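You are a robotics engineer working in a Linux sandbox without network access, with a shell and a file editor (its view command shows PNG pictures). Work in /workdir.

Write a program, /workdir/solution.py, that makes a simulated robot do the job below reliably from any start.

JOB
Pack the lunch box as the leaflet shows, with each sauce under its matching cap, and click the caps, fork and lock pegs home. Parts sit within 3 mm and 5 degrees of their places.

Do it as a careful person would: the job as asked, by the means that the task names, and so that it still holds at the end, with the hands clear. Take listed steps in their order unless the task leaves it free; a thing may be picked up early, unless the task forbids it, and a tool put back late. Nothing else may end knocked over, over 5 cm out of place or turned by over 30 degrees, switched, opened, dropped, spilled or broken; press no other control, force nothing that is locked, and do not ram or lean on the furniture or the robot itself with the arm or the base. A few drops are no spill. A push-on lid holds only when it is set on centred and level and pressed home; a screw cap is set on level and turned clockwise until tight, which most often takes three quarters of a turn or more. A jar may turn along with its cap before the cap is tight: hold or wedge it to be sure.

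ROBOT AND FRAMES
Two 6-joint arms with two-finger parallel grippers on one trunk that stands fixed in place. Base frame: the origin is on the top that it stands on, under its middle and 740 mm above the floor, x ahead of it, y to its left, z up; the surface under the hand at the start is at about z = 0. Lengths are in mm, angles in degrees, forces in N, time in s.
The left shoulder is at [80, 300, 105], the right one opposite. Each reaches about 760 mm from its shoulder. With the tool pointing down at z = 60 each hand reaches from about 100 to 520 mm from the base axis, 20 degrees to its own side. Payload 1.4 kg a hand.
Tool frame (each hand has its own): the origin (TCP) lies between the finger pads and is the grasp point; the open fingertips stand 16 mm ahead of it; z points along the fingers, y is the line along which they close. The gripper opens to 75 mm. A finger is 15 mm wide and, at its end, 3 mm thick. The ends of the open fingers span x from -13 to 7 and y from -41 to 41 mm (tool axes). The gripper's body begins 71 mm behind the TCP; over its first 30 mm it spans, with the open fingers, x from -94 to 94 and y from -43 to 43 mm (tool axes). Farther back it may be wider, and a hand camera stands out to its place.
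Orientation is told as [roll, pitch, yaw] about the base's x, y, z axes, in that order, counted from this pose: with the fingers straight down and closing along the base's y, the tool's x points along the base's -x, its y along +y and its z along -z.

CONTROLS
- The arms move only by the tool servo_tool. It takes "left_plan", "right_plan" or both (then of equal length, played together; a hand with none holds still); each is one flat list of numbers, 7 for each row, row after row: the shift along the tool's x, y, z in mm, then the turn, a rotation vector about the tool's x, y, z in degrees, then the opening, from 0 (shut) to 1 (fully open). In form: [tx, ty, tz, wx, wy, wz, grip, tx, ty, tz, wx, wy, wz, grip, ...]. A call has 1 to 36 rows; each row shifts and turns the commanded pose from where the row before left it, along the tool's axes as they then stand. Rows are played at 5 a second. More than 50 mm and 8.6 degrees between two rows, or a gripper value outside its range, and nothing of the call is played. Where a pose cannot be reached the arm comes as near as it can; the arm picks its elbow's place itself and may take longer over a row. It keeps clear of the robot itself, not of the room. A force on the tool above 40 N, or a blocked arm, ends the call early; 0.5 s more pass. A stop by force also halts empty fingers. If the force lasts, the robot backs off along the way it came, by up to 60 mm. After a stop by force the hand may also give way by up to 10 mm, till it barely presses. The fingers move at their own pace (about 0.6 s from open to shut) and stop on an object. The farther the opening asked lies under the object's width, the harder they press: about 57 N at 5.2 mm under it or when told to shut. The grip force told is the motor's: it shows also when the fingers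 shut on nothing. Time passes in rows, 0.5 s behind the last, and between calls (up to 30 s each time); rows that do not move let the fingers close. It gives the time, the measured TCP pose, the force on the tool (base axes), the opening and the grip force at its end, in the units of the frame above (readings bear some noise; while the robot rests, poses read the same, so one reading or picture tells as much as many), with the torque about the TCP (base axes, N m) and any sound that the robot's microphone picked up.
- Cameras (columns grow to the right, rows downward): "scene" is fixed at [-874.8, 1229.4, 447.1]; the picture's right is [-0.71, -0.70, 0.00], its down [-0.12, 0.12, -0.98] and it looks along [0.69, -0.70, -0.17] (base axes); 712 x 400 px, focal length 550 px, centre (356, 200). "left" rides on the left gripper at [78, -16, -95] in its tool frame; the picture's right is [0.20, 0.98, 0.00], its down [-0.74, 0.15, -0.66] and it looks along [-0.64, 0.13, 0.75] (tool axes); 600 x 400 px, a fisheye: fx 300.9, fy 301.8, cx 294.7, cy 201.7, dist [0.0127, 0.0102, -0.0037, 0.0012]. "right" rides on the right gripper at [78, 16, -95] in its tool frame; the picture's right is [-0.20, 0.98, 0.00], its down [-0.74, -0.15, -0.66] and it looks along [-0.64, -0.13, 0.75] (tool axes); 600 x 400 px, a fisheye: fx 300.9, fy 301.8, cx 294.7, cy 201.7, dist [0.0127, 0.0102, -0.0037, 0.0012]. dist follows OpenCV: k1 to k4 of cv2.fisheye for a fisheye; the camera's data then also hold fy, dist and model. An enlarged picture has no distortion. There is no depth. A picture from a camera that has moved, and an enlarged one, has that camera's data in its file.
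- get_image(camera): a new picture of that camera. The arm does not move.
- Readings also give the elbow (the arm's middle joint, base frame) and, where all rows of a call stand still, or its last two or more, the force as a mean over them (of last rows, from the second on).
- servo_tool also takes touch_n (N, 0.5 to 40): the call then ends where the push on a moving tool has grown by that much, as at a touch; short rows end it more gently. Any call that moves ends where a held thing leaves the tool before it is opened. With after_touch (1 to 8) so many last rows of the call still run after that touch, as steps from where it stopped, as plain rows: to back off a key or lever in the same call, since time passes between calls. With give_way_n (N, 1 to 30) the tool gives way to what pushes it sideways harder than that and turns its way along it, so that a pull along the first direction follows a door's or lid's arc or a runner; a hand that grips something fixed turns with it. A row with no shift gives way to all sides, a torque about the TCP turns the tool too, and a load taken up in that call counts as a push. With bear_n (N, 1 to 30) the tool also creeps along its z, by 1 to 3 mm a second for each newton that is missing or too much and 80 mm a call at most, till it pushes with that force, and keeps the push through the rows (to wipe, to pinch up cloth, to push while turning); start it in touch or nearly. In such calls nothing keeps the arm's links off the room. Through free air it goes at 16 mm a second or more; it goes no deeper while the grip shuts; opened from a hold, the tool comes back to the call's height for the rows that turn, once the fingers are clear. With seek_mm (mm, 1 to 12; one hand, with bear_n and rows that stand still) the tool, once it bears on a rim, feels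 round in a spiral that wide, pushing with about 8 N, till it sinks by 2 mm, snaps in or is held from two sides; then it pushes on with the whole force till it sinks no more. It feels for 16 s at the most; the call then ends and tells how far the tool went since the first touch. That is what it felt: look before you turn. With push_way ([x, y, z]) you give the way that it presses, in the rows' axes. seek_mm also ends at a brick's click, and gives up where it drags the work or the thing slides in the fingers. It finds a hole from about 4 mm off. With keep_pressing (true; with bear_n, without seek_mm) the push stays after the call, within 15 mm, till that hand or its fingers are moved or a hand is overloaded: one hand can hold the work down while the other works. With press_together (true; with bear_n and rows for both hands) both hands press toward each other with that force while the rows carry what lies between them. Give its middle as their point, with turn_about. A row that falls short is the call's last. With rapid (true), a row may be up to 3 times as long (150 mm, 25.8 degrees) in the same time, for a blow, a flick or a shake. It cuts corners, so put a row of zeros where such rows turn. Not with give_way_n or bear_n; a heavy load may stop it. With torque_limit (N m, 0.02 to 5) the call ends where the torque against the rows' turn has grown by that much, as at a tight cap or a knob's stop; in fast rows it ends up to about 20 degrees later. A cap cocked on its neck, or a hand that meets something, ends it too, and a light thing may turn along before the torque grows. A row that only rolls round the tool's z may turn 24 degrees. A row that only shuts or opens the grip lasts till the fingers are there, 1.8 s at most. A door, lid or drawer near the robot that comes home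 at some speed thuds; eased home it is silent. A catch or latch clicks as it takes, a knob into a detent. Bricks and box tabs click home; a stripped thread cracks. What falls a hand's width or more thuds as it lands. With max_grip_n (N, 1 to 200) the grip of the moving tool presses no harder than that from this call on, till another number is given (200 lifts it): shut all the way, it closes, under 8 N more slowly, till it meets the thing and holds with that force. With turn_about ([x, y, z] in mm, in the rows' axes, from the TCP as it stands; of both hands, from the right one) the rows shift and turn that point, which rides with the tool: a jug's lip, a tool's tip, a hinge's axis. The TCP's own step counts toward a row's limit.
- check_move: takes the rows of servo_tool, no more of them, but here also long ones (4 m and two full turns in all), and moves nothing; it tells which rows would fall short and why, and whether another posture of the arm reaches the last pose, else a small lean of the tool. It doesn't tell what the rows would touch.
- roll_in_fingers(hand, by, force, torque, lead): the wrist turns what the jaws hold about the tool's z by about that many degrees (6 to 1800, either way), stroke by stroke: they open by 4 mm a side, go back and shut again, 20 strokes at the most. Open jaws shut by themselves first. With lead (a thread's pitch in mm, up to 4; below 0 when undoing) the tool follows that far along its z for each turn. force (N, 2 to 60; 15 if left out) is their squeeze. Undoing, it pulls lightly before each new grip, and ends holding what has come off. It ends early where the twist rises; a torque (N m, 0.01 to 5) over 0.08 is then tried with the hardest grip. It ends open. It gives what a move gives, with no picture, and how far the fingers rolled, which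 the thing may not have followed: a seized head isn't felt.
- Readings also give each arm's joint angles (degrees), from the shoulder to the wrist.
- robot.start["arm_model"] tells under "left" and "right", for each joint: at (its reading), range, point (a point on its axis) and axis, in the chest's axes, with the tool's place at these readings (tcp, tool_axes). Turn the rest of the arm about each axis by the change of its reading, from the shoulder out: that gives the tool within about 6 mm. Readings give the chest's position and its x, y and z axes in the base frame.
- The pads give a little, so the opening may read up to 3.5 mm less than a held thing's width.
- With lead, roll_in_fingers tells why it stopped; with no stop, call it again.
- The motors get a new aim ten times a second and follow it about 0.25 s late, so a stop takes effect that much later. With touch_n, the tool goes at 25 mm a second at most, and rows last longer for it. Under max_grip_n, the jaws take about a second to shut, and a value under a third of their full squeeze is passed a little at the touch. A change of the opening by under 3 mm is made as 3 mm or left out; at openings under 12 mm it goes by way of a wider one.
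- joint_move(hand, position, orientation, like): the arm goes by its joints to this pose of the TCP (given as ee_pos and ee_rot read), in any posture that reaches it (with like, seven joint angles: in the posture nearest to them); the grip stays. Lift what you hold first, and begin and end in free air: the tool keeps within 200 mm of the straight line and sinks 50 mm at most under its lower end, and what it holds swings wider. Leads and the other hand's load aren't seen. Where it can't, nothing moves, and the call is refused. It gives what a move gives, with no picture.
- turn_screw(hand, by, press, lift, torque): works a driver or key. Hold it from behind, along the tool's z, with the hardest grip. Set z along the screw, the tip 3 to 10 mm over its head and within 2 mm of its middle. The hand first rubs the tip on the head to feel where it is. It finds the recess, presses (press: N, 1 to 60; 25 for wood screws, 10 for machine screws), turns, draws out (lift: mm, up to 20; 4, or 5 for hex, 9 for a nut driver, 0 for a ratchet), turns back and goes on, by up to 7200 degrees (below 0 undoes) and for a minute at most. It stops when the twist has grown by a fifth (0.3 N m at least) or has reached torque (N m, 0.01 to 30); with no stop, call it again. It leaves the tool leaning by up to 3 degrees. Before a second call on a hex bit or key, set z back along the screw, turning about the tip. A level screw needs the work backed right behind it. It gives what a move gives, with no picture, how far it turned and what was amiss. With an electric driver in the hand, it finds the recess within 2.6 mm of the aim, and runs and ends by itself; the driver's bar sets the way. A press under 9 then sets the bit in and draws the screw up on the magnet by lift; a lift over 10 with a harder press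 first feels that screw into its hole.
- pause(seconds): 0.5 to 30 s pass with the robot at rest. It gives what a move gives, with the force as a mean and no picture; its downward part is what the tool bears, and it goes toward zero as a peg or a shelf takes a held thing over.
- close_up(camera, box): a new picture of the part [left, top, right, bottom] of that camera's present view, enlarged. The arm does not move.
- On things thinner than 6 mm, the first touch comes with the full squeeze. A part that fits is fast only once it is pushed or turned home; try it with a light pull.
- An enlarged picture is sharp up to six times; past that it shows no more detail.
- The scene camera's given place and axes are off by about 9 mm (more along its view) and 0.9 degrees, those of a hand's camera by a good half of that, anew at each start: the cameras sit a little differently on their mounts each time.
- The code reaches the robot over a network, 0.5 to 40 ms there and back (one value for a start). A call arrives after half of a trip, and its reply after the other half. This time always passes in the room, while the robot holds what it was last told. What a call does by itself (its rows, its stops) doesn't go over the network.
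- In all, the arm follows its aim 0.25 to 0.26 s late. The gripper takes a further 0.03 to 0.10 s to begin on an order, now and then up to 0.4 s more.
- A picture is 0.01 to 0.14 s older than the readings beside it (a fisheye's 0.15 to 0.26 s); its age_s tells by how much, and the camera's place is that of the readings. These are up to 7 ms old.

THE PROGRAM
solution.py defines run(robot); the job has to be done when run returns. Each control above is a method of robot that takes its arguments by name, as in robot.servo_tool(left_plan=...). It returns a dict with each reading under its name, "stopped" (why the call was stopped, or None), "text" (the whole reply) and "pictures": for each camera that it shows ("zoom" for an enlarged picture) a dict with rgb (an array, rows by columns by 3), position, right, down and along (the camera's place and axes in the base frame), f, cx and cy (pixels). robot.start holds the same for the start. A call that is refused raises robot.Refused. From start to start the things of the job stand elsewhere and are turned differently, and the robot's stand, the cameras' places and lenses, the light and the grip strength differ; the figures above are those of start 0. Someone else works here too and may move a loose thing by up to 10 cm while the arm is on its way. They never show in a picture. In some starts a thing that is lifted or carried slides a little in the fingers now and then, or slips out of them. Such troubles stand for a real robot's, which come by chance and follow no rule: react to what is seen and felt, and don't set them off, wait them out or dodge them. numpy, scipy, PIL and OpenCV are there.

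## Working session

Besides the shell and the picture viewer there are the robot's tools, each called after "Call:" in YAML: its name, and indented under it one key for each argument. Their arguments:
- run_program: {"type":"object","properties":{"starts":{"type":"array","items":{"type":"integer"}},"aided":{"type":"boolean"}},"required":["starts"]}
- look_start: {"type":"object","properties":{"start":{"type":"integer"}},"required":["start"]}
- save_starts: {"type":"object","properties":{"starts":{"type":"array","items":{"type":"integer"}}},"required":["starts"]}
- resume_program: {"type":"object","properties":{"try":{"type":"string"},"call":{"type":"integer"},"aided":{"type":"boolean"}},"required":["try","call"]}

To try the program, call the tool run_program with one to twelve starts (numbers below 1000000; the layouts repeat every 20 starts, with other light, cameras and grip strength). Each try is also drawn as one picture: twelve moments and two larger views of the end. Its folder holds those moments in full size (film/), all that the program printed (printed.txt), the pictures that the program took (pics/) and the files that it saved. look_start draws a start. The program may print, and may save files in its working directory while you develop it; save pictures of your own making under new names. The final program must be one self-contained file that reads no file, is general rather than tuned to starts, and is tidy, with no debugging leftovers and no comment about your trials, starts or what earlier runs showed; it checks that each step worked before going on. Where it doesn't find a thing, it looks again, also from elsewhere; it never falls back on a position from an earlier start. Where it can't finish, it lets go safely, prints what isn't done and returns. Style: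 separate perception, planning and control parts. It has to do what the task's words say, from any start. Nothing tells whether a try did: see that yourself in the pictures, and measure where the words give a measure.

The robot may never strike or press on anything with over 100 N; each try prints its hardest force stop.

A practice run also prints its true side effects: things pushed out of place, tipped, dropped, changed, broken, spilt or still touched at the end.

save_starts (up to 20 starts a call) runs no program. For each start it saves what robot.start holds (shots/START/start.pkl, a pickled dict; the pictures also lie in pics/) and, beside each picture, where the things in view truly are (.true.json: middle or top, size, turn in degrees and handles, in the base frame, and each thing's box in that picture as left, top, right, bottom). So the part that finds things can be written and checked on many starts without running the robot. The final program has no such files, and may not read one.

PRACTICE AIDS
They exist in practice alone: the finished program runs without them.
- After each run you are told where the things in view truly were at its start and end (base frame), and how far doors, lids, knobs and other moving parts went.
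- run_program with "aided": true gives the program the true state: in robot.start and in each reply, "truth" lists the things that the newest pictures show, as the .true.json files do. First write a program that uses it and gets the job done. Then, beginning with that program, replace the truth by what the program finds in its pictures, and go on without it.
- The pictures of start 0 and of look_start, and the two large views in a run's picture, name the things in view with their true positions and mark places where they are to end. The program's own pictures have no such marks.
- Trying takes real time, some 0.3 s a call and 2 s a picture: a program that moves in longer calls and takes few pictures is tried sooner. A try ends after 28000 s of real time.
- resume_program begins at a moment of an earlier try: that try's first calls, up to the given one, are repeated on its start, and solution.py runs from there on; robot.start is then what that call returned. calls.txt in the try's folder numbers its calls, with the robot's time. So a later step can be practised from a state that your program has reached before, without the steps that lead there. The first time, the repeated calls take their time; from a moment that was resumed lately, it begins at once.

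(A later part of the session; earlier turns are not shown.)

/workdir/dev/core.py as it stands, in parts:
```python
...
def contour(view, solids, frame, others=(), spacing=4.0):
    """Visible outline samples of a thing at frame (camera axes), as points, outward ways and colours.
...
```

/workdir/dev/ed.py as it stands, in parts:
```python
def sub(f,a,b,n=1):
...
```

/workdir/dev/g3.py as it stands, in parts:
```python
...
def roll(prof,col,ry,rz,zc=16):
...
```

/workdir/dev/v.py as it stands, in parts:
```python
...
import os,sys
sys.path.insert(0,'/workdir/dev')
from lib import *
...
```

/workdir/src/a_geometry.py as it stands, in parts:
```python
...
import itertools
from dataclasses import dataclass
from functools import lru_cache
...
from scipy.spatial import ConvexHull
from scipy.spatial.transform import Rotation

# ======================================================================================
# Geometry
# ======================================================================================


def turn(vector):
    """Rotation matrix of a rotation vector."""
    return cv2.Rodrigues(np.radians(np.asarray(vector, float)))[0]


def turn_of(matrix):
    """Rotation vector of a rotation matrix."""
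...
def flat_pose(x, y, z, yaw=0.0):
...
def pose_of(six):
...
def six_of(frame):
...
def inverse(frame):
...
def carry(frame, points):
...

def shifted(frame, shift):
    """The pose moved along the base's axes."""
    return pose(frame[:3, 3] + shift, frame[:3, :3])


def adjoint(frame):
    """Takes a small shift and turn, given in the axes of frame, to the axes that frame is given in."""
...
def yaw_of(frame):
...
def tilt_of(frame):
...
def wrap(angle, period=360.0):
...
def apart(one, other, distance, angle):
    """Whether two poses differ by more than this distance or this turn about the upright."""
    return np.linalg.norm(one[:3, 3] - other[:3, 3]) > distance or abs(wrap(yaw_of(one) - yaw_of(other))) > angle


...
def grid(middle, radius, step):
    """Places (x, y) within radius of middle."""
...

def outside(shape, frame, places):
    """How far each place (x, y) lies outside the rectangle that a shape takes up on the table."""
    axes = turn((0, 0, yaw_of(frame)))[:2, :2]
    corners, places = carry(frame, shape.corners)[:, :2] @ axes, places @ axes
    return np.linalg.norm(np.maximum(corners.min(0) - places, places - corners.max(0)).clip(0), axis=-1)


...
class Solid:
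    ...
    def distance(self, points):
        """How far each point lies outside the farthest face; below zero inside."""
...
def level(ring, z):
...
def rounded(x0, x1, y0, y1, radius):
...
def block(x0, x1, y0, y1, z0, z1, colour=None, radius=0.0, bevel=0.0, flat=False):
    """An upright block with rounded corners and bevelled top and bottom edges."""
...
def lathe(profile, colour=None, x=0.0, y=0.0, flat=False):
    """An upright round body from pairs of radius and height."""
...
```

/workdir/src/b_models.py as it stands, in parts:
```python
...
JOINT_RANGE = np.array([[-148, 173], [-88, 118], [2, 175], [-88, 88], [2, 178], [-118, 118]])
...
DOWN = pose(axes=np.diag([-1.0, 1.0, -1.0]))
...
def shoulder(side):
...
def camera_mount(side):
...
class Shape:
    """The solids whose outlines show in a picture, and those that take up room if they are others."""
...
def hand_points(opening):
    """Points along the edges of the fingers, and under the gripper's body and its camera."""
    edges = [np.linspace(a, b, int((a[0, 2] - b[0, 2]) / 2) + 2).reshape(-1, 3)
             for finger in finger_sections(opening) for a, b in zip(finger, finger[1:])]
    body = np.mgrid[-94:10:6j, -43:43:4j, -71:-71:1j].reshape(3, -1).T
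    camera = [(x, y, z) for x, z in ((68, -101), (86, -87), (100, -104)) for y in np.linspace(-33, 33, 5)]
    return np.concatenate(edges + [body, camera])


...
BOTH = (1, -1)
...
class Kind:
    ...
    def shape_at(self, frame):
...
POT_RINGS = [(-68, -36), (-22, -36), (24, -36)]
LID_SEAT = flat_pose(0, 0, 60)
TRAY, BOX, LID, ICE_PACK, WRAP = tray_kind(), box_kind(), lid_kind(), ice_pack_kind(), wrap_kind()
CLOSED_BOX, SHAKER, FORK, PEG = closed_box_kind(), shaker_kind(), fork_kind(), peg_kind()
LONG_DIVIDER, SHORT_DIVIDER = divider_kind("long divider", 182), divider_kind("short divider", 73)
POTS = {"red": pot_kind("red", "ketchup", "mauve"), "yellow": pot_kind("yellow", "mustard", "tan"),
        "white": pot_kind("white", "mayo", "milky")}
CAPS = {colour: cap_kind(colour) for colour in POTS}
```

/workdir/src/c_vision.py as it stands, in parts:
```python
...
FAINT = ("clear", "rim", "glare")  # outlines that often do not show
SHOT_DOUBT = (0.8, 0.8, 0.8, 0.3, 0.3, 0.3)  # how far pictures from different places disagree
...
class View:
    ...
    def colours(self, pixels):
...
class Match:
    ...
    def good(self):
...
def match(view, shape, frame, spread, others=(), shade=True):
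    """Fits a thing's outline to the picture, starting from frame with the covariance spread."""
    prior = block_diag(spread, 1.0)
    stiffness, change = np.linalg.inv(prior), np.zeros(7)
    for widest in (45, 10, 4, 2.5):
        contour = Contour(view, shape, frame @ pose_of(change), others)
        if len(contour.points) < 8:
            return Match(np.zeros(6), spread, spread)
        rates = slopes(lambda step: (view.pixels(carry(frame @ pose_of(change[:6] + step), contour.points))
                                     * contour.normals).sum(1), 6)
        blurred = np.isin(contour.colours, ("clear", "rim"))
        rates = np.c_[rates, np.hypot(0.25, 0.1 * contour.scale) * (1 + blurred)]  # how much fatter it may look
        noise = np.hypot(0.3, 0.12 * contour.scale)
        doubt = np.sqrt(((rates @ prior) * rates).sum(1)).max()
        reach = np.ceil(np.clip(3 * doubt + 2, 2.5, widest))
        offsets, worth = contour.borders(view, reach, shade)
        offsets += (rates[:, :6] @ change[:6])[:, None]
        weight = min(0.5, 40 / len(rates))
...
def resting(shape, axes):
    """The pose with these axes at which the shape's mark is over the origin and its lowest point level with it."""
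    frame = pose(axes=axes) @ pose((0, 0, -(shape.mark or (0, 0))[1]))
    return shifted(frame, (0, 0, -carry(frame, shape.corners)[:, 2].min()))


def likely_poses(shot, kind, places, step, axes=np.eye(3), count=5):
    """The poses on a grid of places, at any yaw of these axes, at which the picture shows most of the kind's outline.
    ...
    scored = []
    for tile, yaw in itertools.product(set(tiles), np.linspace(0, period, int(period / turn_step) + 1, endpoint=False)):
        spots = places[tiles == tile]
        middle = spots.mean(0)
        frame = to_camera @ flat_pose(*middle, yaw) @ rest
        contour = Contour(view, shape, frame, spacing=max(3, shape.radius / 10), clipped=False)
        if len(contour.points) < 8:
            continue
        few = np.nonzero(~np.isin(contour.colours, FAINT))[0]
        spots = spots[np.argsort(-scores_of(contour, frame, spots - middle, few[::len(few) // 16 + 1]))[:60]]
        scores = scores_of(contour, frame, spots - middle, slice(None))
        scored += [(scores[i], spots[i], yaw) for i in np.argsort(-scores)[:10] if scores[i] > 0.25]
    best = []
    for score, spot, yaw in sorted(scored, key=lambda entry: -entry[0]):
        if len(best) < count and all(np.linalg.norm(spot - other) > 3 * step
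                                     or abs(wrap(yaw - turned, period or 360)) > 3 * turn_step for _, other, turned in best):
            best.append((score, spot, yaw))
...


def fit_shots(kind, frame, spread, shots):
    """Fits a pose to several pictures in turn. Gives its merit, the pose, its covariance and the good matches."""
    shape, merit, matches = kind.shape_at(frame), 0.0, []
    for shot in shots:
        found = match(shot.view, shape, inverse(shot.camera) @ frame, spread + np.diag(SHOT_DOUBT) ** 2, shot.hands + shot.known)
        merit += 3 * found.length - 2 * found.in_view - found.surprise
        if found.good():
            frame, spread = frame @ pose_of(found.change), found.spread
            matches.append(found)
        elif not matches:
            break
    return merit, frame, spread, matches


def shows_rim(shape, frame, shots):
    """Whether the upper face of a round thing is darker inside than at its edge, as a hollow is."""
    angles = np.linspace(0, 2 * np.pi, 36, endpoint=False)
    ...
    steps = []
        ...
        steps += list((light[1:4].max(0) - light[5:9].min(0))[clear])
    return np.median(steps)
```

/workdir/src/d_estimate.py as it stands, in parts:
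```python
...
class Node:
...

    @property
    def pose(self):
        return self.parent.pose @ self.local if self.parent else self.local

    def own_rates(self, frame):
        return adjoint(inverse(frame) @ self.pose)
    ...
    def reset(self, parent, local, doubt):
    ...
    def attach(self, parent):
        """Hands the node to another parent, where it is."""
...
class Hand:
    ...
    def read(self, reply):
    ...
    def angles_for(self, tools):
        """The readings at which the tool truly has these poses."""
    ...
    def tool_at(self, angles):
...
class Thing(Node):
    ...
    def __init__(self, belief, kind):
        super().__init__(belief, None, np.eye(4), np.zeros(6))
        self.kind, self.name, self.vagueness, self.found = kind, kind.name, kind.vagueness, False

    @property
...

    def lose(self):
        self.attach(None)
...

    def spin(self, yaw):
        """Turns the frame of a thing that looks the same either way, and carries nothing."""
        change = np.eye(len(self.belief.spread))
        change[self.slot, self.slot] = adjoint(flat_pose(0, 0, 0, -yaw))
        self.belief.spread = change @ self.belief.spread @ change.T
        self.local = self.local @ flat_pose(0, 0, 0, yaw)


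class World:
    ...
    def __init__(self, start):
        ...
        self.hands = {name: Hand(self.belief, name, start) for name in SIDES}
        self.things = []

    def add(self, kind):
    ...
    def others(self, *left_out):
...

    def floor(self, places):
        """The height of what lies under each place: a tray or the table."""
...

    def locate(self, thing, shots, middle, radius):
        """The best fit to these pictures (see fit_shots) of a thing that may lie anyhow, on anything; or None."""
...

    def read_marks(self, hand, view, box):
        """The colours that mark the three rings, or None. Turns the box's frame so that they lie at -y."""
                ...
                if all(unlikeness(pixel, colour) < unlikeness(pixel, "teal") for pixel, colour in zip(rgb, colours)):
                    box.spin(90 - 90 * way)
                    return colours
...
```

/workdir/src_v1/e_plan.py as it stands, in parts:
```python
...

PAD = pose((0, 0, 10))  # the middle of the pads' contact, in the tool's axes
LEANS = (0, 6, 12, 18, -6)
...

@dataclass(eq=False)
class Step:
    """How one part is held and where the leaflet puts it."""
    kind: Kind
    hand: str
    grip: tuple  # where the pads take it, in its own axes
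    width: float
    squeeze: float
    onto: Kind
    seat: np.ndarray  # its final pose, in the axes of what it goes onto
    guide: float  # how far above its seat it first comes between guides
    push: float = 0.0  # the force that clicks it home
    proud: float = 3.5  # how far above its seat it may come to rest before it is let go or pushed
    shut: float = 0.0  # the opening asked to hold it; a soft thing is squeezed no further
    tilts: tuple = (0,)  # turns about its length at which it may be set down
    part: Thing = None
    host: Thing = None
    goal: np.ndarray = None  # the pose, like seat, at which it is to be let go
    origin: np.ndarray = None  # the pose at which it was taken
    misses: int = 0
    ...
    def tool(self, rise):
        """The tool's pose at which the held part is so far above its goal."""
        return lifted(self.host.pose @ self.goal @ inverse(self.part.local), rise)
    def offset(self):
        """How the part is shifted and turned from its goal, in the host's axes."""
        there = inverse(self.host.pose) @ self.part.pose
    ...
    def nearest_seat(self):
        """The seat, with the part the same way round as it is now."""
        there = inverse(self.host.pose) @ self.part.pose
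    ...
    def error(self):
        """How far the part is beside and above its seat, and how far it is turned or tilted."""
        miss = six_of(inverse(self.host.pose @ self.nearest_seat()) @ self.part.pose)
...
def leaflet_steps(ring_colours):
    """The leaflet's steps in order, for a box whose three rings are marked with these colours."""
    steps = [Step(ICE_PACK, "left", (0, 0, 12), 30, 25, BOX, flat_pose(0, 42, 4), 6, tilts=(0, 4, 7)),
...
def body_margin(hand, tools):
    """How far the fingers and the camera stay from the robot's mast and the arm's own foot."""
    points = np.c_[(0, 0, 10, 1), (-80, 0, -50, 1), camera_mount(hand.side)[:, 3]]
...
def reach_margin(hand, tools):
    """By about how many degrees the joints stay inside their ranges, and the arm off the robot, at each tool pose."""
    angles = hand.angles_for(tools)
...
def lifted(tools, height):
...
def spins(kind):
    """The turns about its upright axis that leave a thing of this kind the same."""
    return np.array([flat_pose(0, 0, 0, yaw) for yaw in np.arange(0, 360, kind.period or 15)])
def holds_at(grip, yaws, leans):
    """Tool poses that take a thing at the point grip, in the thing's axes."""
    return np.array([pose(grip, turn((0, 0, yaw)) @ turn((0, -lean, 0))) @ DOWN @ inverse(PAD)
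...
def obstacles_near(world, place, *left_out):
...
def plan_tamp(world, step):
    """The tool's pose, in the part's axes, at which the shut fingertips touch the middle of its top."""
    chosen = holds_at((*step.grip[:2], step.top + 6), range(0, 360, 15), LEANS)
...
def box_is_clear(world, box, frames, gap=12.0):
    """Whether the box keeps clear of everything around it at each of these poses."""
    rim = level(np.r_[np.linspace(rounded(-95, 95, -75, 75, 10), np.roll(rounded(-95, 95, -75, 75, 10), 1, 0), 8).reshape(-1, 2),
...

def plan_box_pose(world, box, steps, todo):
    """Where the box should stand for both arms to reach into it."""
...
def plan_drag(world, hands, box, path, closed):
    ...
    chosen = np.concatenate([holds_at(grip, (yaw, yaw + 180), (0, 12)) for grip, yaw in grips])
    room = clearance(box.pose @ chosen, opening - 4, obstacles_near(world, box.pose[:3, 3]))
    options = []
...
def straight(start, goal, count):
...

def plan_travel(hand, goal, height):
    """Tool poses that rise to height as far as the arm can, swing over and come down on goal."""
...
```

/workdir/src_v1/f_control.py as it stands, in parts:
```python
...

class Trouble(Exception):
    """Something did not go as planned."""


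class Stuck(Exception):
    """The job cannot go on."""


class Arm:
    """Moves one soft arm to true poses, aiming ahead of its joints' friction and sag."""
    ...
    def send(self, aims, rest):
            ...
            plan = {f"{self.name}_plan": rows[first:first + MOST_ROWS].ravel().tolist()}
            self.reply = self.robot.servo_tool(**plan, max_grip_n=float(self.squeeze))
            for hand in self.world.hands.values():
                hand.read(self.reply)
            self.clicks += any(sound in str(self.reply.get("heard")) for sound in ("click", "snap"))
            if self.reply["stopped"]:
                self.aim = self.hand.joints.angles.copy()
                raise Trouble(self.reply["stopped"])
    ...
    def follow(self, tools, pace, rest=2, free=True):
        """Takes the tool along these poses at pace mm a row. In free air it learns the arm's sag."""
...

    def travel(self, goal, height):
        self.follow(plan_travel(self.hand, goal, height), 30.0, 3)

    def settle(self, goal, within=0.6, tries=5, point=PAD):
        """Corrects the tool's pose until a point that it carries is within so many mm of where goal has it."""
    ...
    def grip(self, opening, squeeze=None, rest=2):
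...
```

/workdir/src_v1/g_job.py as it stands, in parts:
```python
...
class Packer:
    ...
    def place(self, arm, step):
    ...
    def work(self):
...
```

```bash
cd /workdir; cp -r src src_v2; python3 - <<'E'
import sys; sys.path.insert(0,'dev')
from ed import sub
# geometry
sub('a','''    """Whether two poses differ by more than this distance or this turn about the upright."""
    return np.linalg.norm(one[:3, 3] - other[:3, 3]) > distance or abs(wrap(yaw_of(one) - yaw_of(other))) > angle
''','''    """Whether two poses differ by more than this distance or this angle."""
    change = six_of(inverse(one) @ other)
    return np.linalg.norm(change[:3]) > distance or np.linalg.norm(change[3:]) > angle
''')
sub('a','''def shifted(frame, shift):
    """The pose moved along the base's axes."""
    return pose(frame[:3, 3] + shift, frame[:3, :3])
''','''def lifted(frames, height):
    return pose((0, 0, height)) @ frames
''')
sub('a','''def outside(shape, frame, places):''','''def extent(points, frames):
    """The height of the lowest and of the highest of these points, for each pose that carries them."""
    heights = frames[..., 2, :3] @ points.T + frames[..., 2, 3:]
    return heights.min(-1), heights.max(-1)


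def outside(shape, frame, places):''')
sub('b','''    """Points along the edges of the fingers, and under the gripper's body and its camera."""''','''    """Points along the edges of the fingers, and under the gripper's body, its camera and the wrist."""''')
sub('b','''    return np.concatenate(edges + [body, camera])''','''    wrist = [(x, y, -166) for x in (-85, 5) for y in (-35, 0, 35)]
    return np.concatenate(edges + [body, camera, wrist])''')
# vision
sub('c','''    return shifted(frame, (0, 0, -carry(frame, shape.corners)[:, 2].min()))''','''    return lifted(frame, -extent(shape.corners, frame)[0])''')
sub('c','''        if len(contour.points) < 8:
            continue
        few = np.nonzero(~np.isin(contour.colours, FAINT))[0]
''','''        few = np.nonzero(~np.isin(contour.colours, FAINT))[0]
        if len(few) < 8:
            continue
''')
sub('c','''def fit_shots(kind, frame, spread, shots):
    """Fits a pose to several pictures in turn. Gives its merit, the pose, its covariance and the good matches."""
    shape, merit, matches = kind.shape_at(frame), 0.0, []
    for shot in shots:
        found = match(shot.view, shape, inverse(shot.camera) @ frame, spread + np.diag(SHOT_DOUBT) ** 2, shot.hands + shot.known)
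        merit += 3 * found.length - 2 * found.in_view - found.surprise
        if found.good():
            frame, spread = frame @ pose_of(found.change), found.spread
            matches.append(found)
        elif not matches:
            break
    return merit, frame, spread, matches
''','''@dataclass
class Fit:
    """A pose with its covariance, its merit, and the number of pictures that bear it out."""
    frame: np.ndarray
    spread: np.ndarray
    merit: float = 0.0
    sightings: int = 0

    def take_in(self, shape, shots):
        for shot in shots:
            prior = self.spread + np.diag(SHOT_DOUBT) ** 2
            found = match(shot.view, shape, inverse(shot.camera) @ self.frame, prior, shot.hands + shot.known)
            self.merit += 3 * found.length - 2 * found.in_view - found.surprise
            if found.good():
                self.frame, self.spread = self.frame @ pose_of(found.change), found.spread
                self.sightings += 1
            elif not self.sightings:
                break
''')
sub('c','''    return np.median(steps)''','''    return len(steps) > 0 and np.median(steps) > 0.04''')
# estimate
sub('d','''        self.kind, self.name, self.vagueness, self.found = kind, kind.name, kind.vagueness, False
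''','''        self.kind, self.name, self.vagueness = kind, kind.name, kind.vagueness
        self.found = self.handled = False
''')
sub('d','''    def lose(self):''','''    @property
    def middle(self):
        return carry(self.pose, (0, 0, self.kind.shape.height / 2))

    def lose(self):''')
sub('d','''    def spin(self, yaw):
        """Turns the frame of a thing that looks the same either way, and carries nothing."""
        change = np.eye(len(self.belief.spread))
        change[self.slot, self.slot] = adjoint(flat_pose(0, 0, 0, -yaw))
        self.belief.spread = change @ self.belief.spread @ change.T
        self.local = self.local @ flat_pose(0, 0, 0, yaw)
''','''    def reframe(self, other):
        """Moves the axes of a thing that looks the same in these other axes, and carries nothing."""
        change = np.eye(len(self.belief.spread))
        change[self.slot, self.slot] = adjoint(inverse(other))
        self.belief.spread = change @ self.belief.spread @ change.T
        self.local = self.local @ other
''')
sub('d','box.spin(90 - 90 * way)','box.reframe(flat_pose(0, 0, 0, 90 - 90 * way))')
sub('d','''        self.things = []
''','''        self.things, self.holders = [], []
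''')
sub('d','''    def floor(self, places):''','''    def obstacles(self, *left_out):
        """What takes up room, as (shape, pose)."""
        return [(thing.shape, thing.pose) for thing in self.others(*left_out) if not thing.held] + self.holders

    def floor(self, places):''')
s=open('src/d_estimate.py').read()
a=s.index('    def locate(');b=s.index('    def read_marks(')
s=s[:a]+'''    def locate(self, thing, shots, middle, radius, ruled_out=()):
        """The best fit to these pictures of a thing that may lie anyhow, on anything, or None."""
        kind, step = thing.kind, np.clip(thing.kind.shape.radius / 9, 3, 6)
        places = grid(middle, radius, step)
        top = np.zeros(len(places))
        for shape, frame in self.obstacles(thing):
            near = outside(shape, frame, places) < kind.shape.radius
            top[near] = np.maximum(top[near], extent(shape.corners, frame)[1])
        places = np.concatenate([level(places[top >= height - 12], height) for height in (2, 18, 36, 54, 72)])
        guessed = [guess for roll, pitch in kind.lies
                   for guess in likely_poses(shots[0], kind, places, step, turn((0, pitch, 0)) @ turn((roll, 0, 0)), 3)]
        taken = [other.middle for other in self.others(thing) if other.kind is kind] + list(ruled_out)
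        fits, centre = [], (0, 0, kind.shape.height / 2)
        for _, frame in sorted(guessed, key=lambda guess: -guess[0])[:14]:
            square = np.abs(frame[2, :3]).max() > 0.99
            for tilt, favour in [(12, 0), (1, 4 * kind.shape.radius ** 0.5 * len(shots))][:1 + int(square)]:
                doubt = adjoint(inverse(frame) @ pose(carry(frame, centre))) * (4, 4, 9, tilt, tilt, 8)
                fit = Fit(frame, doubt @ doubt.T, favour)
                fit.take_in(kind.shape_at(frame), shots)
                if fit.sightings and all(np.linalg.norm(carry(fit.frame, centre) - place) > 15 for place in taken):
                    fits.append(fit)
        return max(fits, key=lambda fit: fit.merit, default=None)

    def adopt(self, hand, thing, fit, shots):
        """Takes a fit to the hand's last pictures for the thing's pose."""
        kind, before = thing.kind, thing.pose
        thing.reset(hand.camera, inverse(hand.camera.pose) @ fit.frame, np.zeros(6))
        self.belief.spread[thing.slot, thing.slot] = fit.spread + np.diag(SHOT_DOUBT) ** 2
        thing.attach(None)
        thing.found, on_edge = True, 60 < tilt_of(fit.frame)
        if kind.hollow and (fit.frame[:3, 2] @ before[:3, 2] < 0 if on_edge else shows_rim(kind.shape, fit.frame, shots)):
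            thing.reframe(pose((0, 0, kind.shape.height), turn((180, 0, 0))))
        if not kind.period:  # a round thing gets a level y axis
            thing.reframe(flat_pose(0, 0, 0, np.degrees(np.arctan2(thing.pose[2, 1], thing.pose[2, 0]))))

'''+s[b:]
open('src/d_estimate.py','w').write(s)
E
cat > /tmp/new_plan.py <<'E'


# ======================================================================================
# Planning: the leaflet
# ======================================================================================

PAD = pose((0, 0, 10))  # the middle of the pads' contact, in the tool's axes
LEANS = (0, 6, 12, 18, -6)  # of the tool about its closing line; above zero the camera sinks


@dataclass(eq=False)
class Grasp:
    """Ways for one hand to hold a part that is so wide between the fingers."""
    hand: Hand
    holds: np.ndarray  # poses of the tool in the part's axes
    width: float
    rises: tuple = (0,)  # how far above its seat the part may be let go; none if it must be taken anew for that
    shallow: bool = False  # whether the fingertips rest on the part

    def only(self, hold):
        return replace(self, holds=hold[None])


@dataclass(eq=False)
class Step:
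    """How one part is held and where the leaflet puts it."""
    kind: Kind
    hand: str
    grip: tuple  # where the pads take it, in its own axes
    width: float
    squeeze: float
    onto: Kind
    seat: np.ndarray  # its final pose, in the axes of what it goes onto
    guide: float  # how far above its seat it first comes between guides
    push: float = 0.0  # the force that clicks it home
    proud: float = 3.5  # how far above its seat it may come to rest before it is let go or pushed
    shut: float = 0.0  # the opening asked to hold it; a soft thing is squeezed no further
    tilts: tuple = (0,)  # turns about its length at which it may be set down
    part: Thing = None
    host: Thing = None
    grasp: Grasp = None  # how it was last taken
    spot: np.ndarray = None  # where it is to be put down for another grasp, if anywhere
    goal: np.ndarray = None  # the pose, like seat, that it is brought to
    misses: int = 0
    clicked: bool = False

    def tool(self, rise):
        """The tool's pose at which the held part is so far above its goal."""
        return lifted(self.host.pose @ self.goal @ inverse(self.part.local), rise)

    def offset(self):
        """How the part is shifted and turned from its goal, in the host's axes."""
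        there = inverse(self.host.pose) @ self.part.pose
        return np.r_[there[:3, 3] - self.goal[:3, 3], turn_of(there[:3, :3] @ self.goal[:3, :3].T)]

    def nearest_seat(self):
        """The seat, with the part the same way round as it is now."""
        there = inverse(self.host.pose) @ self.part.pose
        return max(self.seat @ spins(self.kind), key=lambda seat: np.trace(inverse(seat) @ there))

    def error(self):
        """How far the part is beside and above its seat, and how far it is turned or tilted."""
        miss = six_of(inverse(self.host.pose @ self.nearest_seat()) @ self.part.pose)
        return np.linalg.norm(miss[:2]), miss[2], np.linalg.norm(miss[3:6 if self.kind.period else 5])

    def over_seat(self):
        """Whether a push from above is all that the part may still need."""
        beside, above, turned = self.error()
        return beside < 3 and above < max(self.proud, self.guide - 10) + 2 and turned < 15


def leaflet_steps(ring_colours):
    """The leaflet's steps in order, for a box whose three rings are marked with these colours."""
    steps = [Step(ICE_PACK, "left", (0, 0, 12), 30, 25, BOX, flat_pose(0, 42, 4), 6, tilts=(0, 4, 7)),
             Step(WRAP, "left", (0, 0, 16), 36, 5, BOX, flat_pose(0, 42, 20), 2, shut=31.3, tilts=(0, 4, 7)),
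             Step(LONG_DIVIDER, "left", (0, 0, 45), 12, 30, BOX, flat_pose(0, 5, 4), 62, proud=20),
             Step(SHORT_DIVIDER, "left", (0, 0, 45), 12, 30, BOX, flat_pose(53, -34.5, 4, 90), 62, proud=20)]
    steps += [Step(POTS[colour], "left", (0, 0, 33), 36, 18, BOX, flat_pose(*ring, 4), 10)
              for colour, ring in zip(ring_colours, POT_RINGS)]
    steps += [Step(CAPS[colour], "right", (0, 0, 8.5), 41, 15, POTS[colour], flat_pose(0, 0, 36), 8, 15, 4.5)
              for colour in ring_colours]
    steps += [Step(SHAKER, "left", (0, 0, 41), 21, 15, BOX, flat_pose(75, -36, 4), 12),
              Step(LID, "right", (0, 4, 20), 14, 50, BOX, LID_SEAT, 7),
              Step(FORK, "right", (-7.7, 0, 11), 12, 30, CLOSED_BOX, flat_pose(7.7, -42, 75.3), 4, 15, 4.5)]
    return steps + [Step(PEG, "left", (0, 0, 24.5), 18, 50, CLOSED_BOX, flat_pose(0, y, 56), 14.8, 15, 12.5) for y in (88, -88)]


def spins(kind):
    """The turns about its upright axis that leave a thing of this kind the same."""
    return np.array([flat_pose(0, 0, 0, yaw) for yaw in np.arange(0, 360, kind.period or 15)])


def holds_at(grip, yaws, leans):
    """Tool poses that take a thing at the point grip, in the thing's axes."""
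    return np.array([pose(grip, turn((0, 0, yaw)) @ turn((0, -lean, 0))) @ DOWN @ inverse(PAD)
                     for lean in leans for yaw in yaws])


def usual_grasp(step, hand):
    return Grasp(hand, holds_at(step.grip, (0, 180) if step.kind.period == 360 else (0,), LEANS), step.width)


def awkward_grasp(step, hand):
    """Holds for a part that has fallen."""
    if step.kind in DIVIDERS:  # by the ends of the handle, which stands out from the plate
        leans = np.array([-90, -50, -45, -40, 40, 45, 50, 90])
        out = np.sign(leans) * (1.8 + 6 * np.abs(np.sin(np.radians(leans))) + 4.7 * np.cos(np.radians(leans)))
        holds = [holds_at((0, -y, 43), (90,), (lean,))[0] for lean, y in zip(leans, out)]
        return Grasp(hand, np.array(holds), 29.5, (0, 18, 24, 30, 36), shallow=True)
    if step.kind.period:
        return Grasp(hand, holds_at(step.grip, (0, 180), (-35, -20, 28, 40)), step.width, ())
    leans = [sign * lean for sign in BOTH for lean in (20, 30, 40, 45, 50, 60, 75, 90, 110, 130, 135, 140, 160, 180)]
    middle = step.kind.shape.mark[1] if step.kind is PEG else step.kind.shape.height / 2
    heights = middle + (step.grip[2] - middle) * np.clip(1.6 * np.cos(np.radians(leans)), -1, 1)
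    return Grasp(hand, np.array([holds_at((0, 0, z), (0,), (lean,))[0] for lean, z in zip(leans, heights)]), step.width, ())


# ======================================================================================
# Planning: taking and placing
# ======================================================================================

MAST = (Shape([lathe([(65, 0), (65, 600)])]), np.eye(4))
TABLE = (Shape([block(-900, 900, -900, 900, -200, 0)]), np.eye(4))
FRONT_EDGE = 470  # the leaflet stands beyond this x
UNFIT = -9.0


def body_margin(hand, tools):
    """How far the fingers and the camera stay from the robot's mast and the arm's own foot."""
    points = np.c_[(0, 0, 10, 1), (-80, 0, -50, 1), camera_mount(hand.side)[:, 3]]
    tip, heel, camera = np.moveaxis((inverse(hand.root) @ tools @ points)[..., :3, :], -1, 0)
    foot = shoulder(hand.side)
    gaps = [(tip[..., :2], 106), (heel[..., :2], 92), (camera[..., :2], 48), (tip[..., :2] - foot[:2], 140), (camera - foot, 95)]
    return np.min([np.linalg.norm(gap, axis=-1) - least for gap, least in gaps], axis=0)


def reach_margin(hand, tools):
    """By about how many degrees the joints stay inside their ranges, and the arm off the robot, at each tool pose."""
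    angles = hand.angles_for(tools)
    margins = np.minimum(angles - JOINT_RANGE[:, 0], JOINT_RANGE[:, 1] - angles)
    margins[..., 2] = np.minimum(margins[..., 2], angles[..., 2] - 25)
    return np.minimum(np.nan_to_num(margins.min(-1), nan=-90), 0.5 * body_margin(hand, tools))


def clearance(points, frames, obstacles, enough=6.0):
    """How far the points stay from the obstacles, (shape, pose) each, for each pose that carries them."""
    poses, span = frames.reshape(-1, 4, 4), np.linalg.norm(points, axis=1).max()
    least = np.full(len(poses), enough)
    for shape, frame in obstacles:
        close = np.nonzero(outside(shape, frame, poses[:, :2, 3]) < span + enough)[0]
        for some in np.array_split(close, len(close) // 500 + 1):
            relative = inverse(frame) @ poses[some]
            cloud = points @ np.swapaxes(relative[:, :3, :3], 1, 2) + relative[:, None, :3, 3]
            owner, point = np.nonzero(cloud[..., 2] < shape.height + enough)
            cloud = cloud[owner, point]
            for solid in shape.bulk:
                near = ((cloud > solid.corners.min(0) - enough) & (cloud < solid.corners.max(0) + enough)).all(-1)
                np.minimum.at(least, some[owner[near]], solid.distance(cloud[near]))
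    return least.reshape(frames.shape[:-2])


def headroom(obstacles, place=None):
    """A height at which things pass over the obstacles, or over those near a place."""
    return 14 + max([50] + [extent(shape.corners, frame)[1] for shape, frame in obstacles
                            if place is None or outside(shape, frame, place[:2]) < 90])


def rate(hand, tools, lift, room):
    """Rates tool poses by reach, there and lifted, and by the room for the hand; below zero they will not do."""
    margin = np.minimum(reach_margin(hand, tools), reach_margin(hand, lifted(tools, lift)))
    by_reach, by_room = np.minimum((margin - 2) / 10, 1.2), np.minimum((room + 1) / 5, 1.2)
    front = (tools[..., 0, :] @ np.c_[(-94, 0, -53, 1), (100, 0, -104, 1), (-85, 0, -166, 1)]).max(-1)
    return np.minimum(by_reach, by_room) + 0.1 * (by_reach + by_room) - 0.005 * (front - FRONT_EDGE).clip(0)


def weaker(one, other):
    """The merit of two things that both have to work."""
    return 0.85 * np.minimum(one, other) + 0.075 * (one + other)


def rate_picks(world, part, frame, grasp):
    """For each hold on a part at this pose: the best spin of the part to take it at, and the merit of that."""
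    obstacles, variants = world.obstacles(part) + [TABLE], spins(part.kind)
    tools = frame @ variants @ grasp.holds[:, None]
    room = clearance(hand_points(grasp.width + 12), tools, obstacles)
    merits = rate(grasp.hand, tools, max(headroom(obstacles, frame[:3, 3]) - frame[2, 3], 45), room)
    merits -= 3 * (tools[..., 2, 2] + 0.55).clip(0) + 0.5 * np.abs(tools[..., 2, 1])
    return variants[merits.argmax(1)], merits.max(1)


def goals_for(step, grasp):
    """The poses in the host's axes that the part may be brought to, how far above them it is let go, and what that costs."""
    half = np.abs(step.kind.shape.corners[:, 1]).max() * (step.kind is not WRAP)
    options = [(step.seat @ pose((0, 0, half * np.sin(np.radians(tilt))), turn((tilt, 0, 0))) @ spin, rise, 0.01 * (tilt + rise))
               for tilt in step.tilts for spin in spins(step.kind) for rise in grasp.rises]
    goals, rises, costs = (np.array(column) for column in zip(*options))
    return goals, np.array([lifted(goal, rise) for goal, rise in zip(goals, rises)]), costs


def rate_places(world, step, grasp):
    """For each hold: the best goal for the part, how far above that it is let go, and the merit."""
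    goals, releases, costs = goals_for(step, grasp)
    obstacles, seat = world.obstacles(step.part), (step.host.pose @ step.seat)[:3, 3]
    tools = step.host.pose @ releases @ grasp.holds[:, None]
    room = clearance(hand_points(grasp.width + 5), tools, obstacles)
    merits = rate(grasp.hand, tools, headroom(obstacles, seat) - seat[2] - min(grasp.rises), room) - costs
    best = merits.argmax(1)
    return goals[best], (releases - goals)[best, 2, 3], merits.max(1)


def free_spots(world, part):
    """Poses at which the part can rest clear of everything, one array for each way of resting."""
    kind, obstacles = part.kind, world.obstacles(part) + [MAST]
    places = np.mgrid[150:411:26, -416:417:26].reshape(2, -1).T
    places = level(places, world.floor(places))
    pitches = (0,) if kind.period else (0, 90) if kind.hollow or tilt_of(part.pose) > 20 else (0,)
    for pitch in pitches:
        rest = resting(kind.shape, turn((90, 0, 0) if kind in DIVIDERS else (0, pitch, 0)))
        low, high = carry(rest, kind.shape.corners).min(0) - 6, carry(rest, kind.shape.corners).max(0) + 6
        plot = np.mgrid[low[0]:high[0] + 1:(high - low)[0] // 10 * 1j + 1j, low[1]:high[1] + 1:(high - low)[1] // 10 * 1j + 1j]
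        plot = np.concatenate([level(plot.reshape(2, -1).T, z) for z in (7, 60)])
        yaws = range(0, 360, 15) if kind.period or pitch else (0,)
        frames = np.array([flat_pose(*place, yaw) for place in places for yaw in yaws])
        frames = frames[clearance(plot, frames, obstacles) >= 6]
        if len(frames):
            yield frames[np.random.default_rng(0).permutation(len(frames))[:900]] @ rest


def rate_spots(world, part, spots, grasp):
    """The merit of each hold at each of these poses of the part, which differ only in place and yaw."""
    relative = spins(part.kind) @ grasp.holds[:, None]
    points, tools = hand_points(grasp.width + 12), spots[0] @ relative
    above_floor = extent(points, tools)[0] - extent(part.kind.shape.corners, spots[0])[0]
    hold, spin = np.nonzero((np.abs(tools[..., 2, 1]) < 0.1) & (above_floor > 0) & (tools[..., 2, 2] < -0.55))
    tools = spots[:, None] @ relative[hold, spin]
    spot, way = np.nonzero(rate(grasp.hand, tools, 70, 6) > 0.3)
    room = np.minimum(clearance(points, tools[spot, way], world.obstacles(part)), above_floor[hold, spin][way])
    merits = np.full((len(spots), len(grasp.holds)), UNFIT)
    np.maximum.at(merits, (spot, hold[way]), rate(grasp.hand, tools[spot, way], 70, room))
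    return merits


def plan_pick(world, step):
    """How to take the part, and the pose at which to put it down for another grasp first (or None)."""
    part = step.part
    grasps = [usual_grasp(step, world.hands[step.hand])]
    for widened in (False, True):
        if widened:
            grasps = [make(step, hand) for make in (usual_grasp, awkward_grasp) for hand in world.hands.values()]
        ways = [grasp.only(hold) for grasp in grasps for hold in grasp.holds]
        turned, picks = map(np.concatenate, zip(*[rate_picks(world, part, part.pose, grasp) for grasp in grasps]))
        onward = np.concatenate([rate_places(world, step, grasp)[2] if grasp.rises else np.full(len(grasp.holds), UNFIT)
                                 for grasp in grasps])
        merits = weaker(picks, onward) - 0.15 * np.abs([way.holds[0, 2, 0] for way in ways])
        options = [(merits.max(), merits.argmax(), None)]
        if merits.max() > 0.3:
            break
    else:
        options += plan_regrasps(world, part, grasps, picks, onward)
    merit, best, spot = max(options, key=lambda option: option[0])
    if merit < -0.7:
        raise Stuck(f"the {part.name} lies where the fingers cannot take it")
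    way = ways[best]
    if spot is not None:
        spot = spot @ rate_picks(world, part, spot, way)[0][0] @ inverse(turned[best])
    return way.only(turned[best] @ way.holds[0]), spot


def plan_regrasps(world, part, grasps, picks, onward):
    """The best (merit, hold, first spot) for putting the part down once, twice and so on, on its way to its seat."""
    groups, options = list(free_spots(world, part)), []
    if groups:
        spots = np.concatenate(groups)
        there = np.block([[rate_spots(world, part, group, grasp) for grasp in grasps] for group in groups])
        for count in range(1, 5):
            via = weaker(there, weaker(there, onward).max(1)[:, None])
            onward = via.max(0)
            best = weaker(picks, onward).argmax()
            options.append((weaker(picks, onward)[best] - 0.12 * count, best, spots[via[:, best].argmax()]))
    return options


def plan_put_down(world, part, grasp):
    """Any pose at which the held part can be left, or None."""
    rated = [(rate_spots(world, part, spots, grasp)[:, 0], spots) for spots in free_spots(world, part)]
    options = [(merits.max(), spots[merits.argmax()]) for merits, spots in rated if merits.max() > 0]
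    if options:
        spot = max(options, key=lambda option: option[0])[1]
        return spot @ rate_picks(world, part, spot, grasp)[0][0]
    return None


def plan_tamp(world, step, hand):
    """The tool's pose, in the part's axes, at which the shut fingertips touch the middle of its top."""
    holds = holds_at((*step.grip[:2], step.kind.shape.height + 6), range(0, 360, 15), LEANS)
    tools = step.part.pose @ holds
    turns = np.abs([wrap(yaw_of(tool) - yaw_of(hand.tool.pose)) for tool in tools])
    merits = rate(hand, tools, 45, clearance(hand_points(0), tools, world.obstacles(step.part)))
    return holds[(merits - 0.5 * np.abs(holds[:, 2, 0]) - 0.001 * turns).argmax()]


# ======================================================================================
# Planning: where the box stands, and the arms' ways
# ======================================================================================


def box_is_clear(world, box, frames, gap=12.0):
    """Whether the box keeps clear of everything around it at each of these poses."""
    corners = rounded(-95, 95, -75, 75, 10)
    rim = level(np.r_[np.linspace(corners, np.roll(corners, 1, 0), 8).reshape(-1, 2), rounded(-15, 15, -99, 99, 0)], 8)
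    around = [(thing.shape, thing.pose) for thing in world.others(box) if thing.parent is None] + [MAST]
    cloud = rim @ np.swapaxes(frames[:, :2, :3], 1, 2) + frames[:, None, :2, 3]
    inside = [outside(box.shape, np.eye(4), (np.linalg.inv(frames) @ there[:, 3])[:, :2]) == 0 for _, there in around]
    return np.all([outside(shape, there, cloud).min(1) > gap for shape, there in around], axis=0) & ~np.any(inside, axis=0)


def rate_box_poses(world, steps, todo, frames):
    """For each pose of the box, the merit of the hardest of the steps to do."""
    placed, worst, total = {BOX: np.eye(4), CLOSED_BOX: np.eye(4)}, np.full(len(frames), np.inf), 0
    obstacles = [(BOX.shape, np.eye(4))]
    for step in steps:
        host = placed[step.onto]
        if step in todo:
            grasp = (awkward_grasp if lies_flat(step) else usual_grasp)(step, world.hands[step.hand])
            picks = rate_picks(world, step.part, step.part.pose, grasp)[1]
            if not step.part.found or step.part.handled:
                picks[:] = picks.clip(1.4)
            _, releases, costs = goals_for(step, grasp)
            tools = host @ releases @ grasp.holds[:, None]
            room = clearance(hand_points(grasp.width + 5), tools, obstacles)
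            hold, goal = np.nonzero(room >= min(room.max() - 2, 3))
            lift = headroom(obstacles) - (host @ step.seat)[2, 3]
            merits = rate(grasp.hand, frames[:, None] @ tools[hold, goal], lift, room[hold, goal]) - costs[goal]
            merits = np.minimum(merits, picks[hold]).max(1)
            worst, total = np.minimum(worst, merits), total + merits
        placed[step.kind] = host @ step.seat
        obstacles.append((step.kind.shape, host @ step.seat))
    return worst + 0.3 * total / len(todo)


def lies_flat(step):
    """Whether the step's part is a divider that can only be taken by the ends of its handle."""
    return step.kind in DIVIDERS and step.part.found and tilt_of(step.part.pose) > 45


E
python3 - <<'E'
s=open('/workdir/src/e_plan.py').read()
a=s.index('def plan_box_pose(')
open('/workdir/src/e_plan.py','w').write(open('/tmp/new_plan.py').read()+s[a:])
import sys; sys.path.insert(0,'/workdir/dev')
from ed import sub
sub('a','from dataclasses import dataclass','from dataclasses import dataclass, replace')
sub('b','''POTS = {"red"''','''DIVIDERS = (LONG_DIVIDER, SHORT_DIVIDER)
POTS = {"red"''')
sub('e','room = clearance(box.pose @ chosen, opening - 4, obstacles_near(world, box.pose[:3, 3]))','room = clearance(hand_points(opening - 4), box.pose @ chosen, world.obstacles())')
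s=open('/workdir/src/e_plan.py').read()
a=s.index('def plan_travel(')
s=s[:a]+'''def plan_travel(hand, goal, height, points):
    """Tool poses that raise these points of the tool to height as far as the arm can, swing over and come down on goal."""
    start, first, last = hand.tool.pose, hand.joints.angles, hand.angles_for(goal)
    if np.isnan(last).any():
        raise Trouble(f"the {hand.name} arm cannot reach")
    count = int(np.abs(last - first).max() / 2) + 2
    tools = np.array([hand.tool_at(angles) for angles in np.linspace(first, last, count)])
    lowest = np.linspace(start[2, 3], goal[2, 3], count)
    for tool, low in zip(tools, lowest):
        tool[2, 3] = max(tool[2, 3] + height - extent(points, tool)[0], low)
        while tool[2, 3] > low and reach_margin(hand, tool) < 3:
            tool[2, 3] = max(tool[2, 3] - 3, low)
    return np.r_[straight(start, tools[0], 10), tools[1:], straight(tools[-1], goal, 10)]


def above(tool, distance):
    """The tool drawn back upward, square to its closing line."""
    way = (0, 0, 1) - tool[2, 1] * tool[:3, 1]
    return pose(distance * way / np.linalg.norm(way)) @ tool
'''
open('/workdir/src/e_plan.py','w').write(s)
sub('f','''

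class Trouble(Exception):
    """Something did not go as planned."""


class Stuck(Exception):
    """The job cannot go on."""
''','')
sub('a','''from scipy.spatial.transform import Rotation

''','''from scipy.spatial.transform import Rotation


class Trouble(Exception):
    """Something did not go as planned."""


class Stuck(Exception):
    """The job cannot go on."""


''')
sub('f','''    def travel(self, goal, height):
        self.follow(plan_travel(self.hand, goal, height), 30.0, 3)

''','')
sub('f','''            self.reply = self.robot.servo_tool(**plan, max_grip_n=float(self.squeeze))
''','''            try:
                self.reply = self.robot.servo_tool(**plan, max_grip_n=float(self.squeeze))
            except self.robot.Refused as refusal:
                self.aim = self.hand.joints.angles + self.sag
                raise Trouble(f"a move was refused: {refusal}") from None
''')
E
tail -c 300 src/f_control.py; grep -n "shifted" src/*
```

```text
.clip(torques / STIFFNESS / FRICTION, -1, 1)
        rows = max(rows, int(np.abs(aim - self.aim).sum() / 4) + 1)
        self.send(np.linspace(self.aim, aim, rows + 1)[1:], 3)

    def picture(self):
        return View(self.robot.get_image(camera=self.name)["pictures"][self.name], self.hand.gains)
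src/e_plan.py:52:        """How the part is shifted and turned from its goal, in the host's axes."""
```

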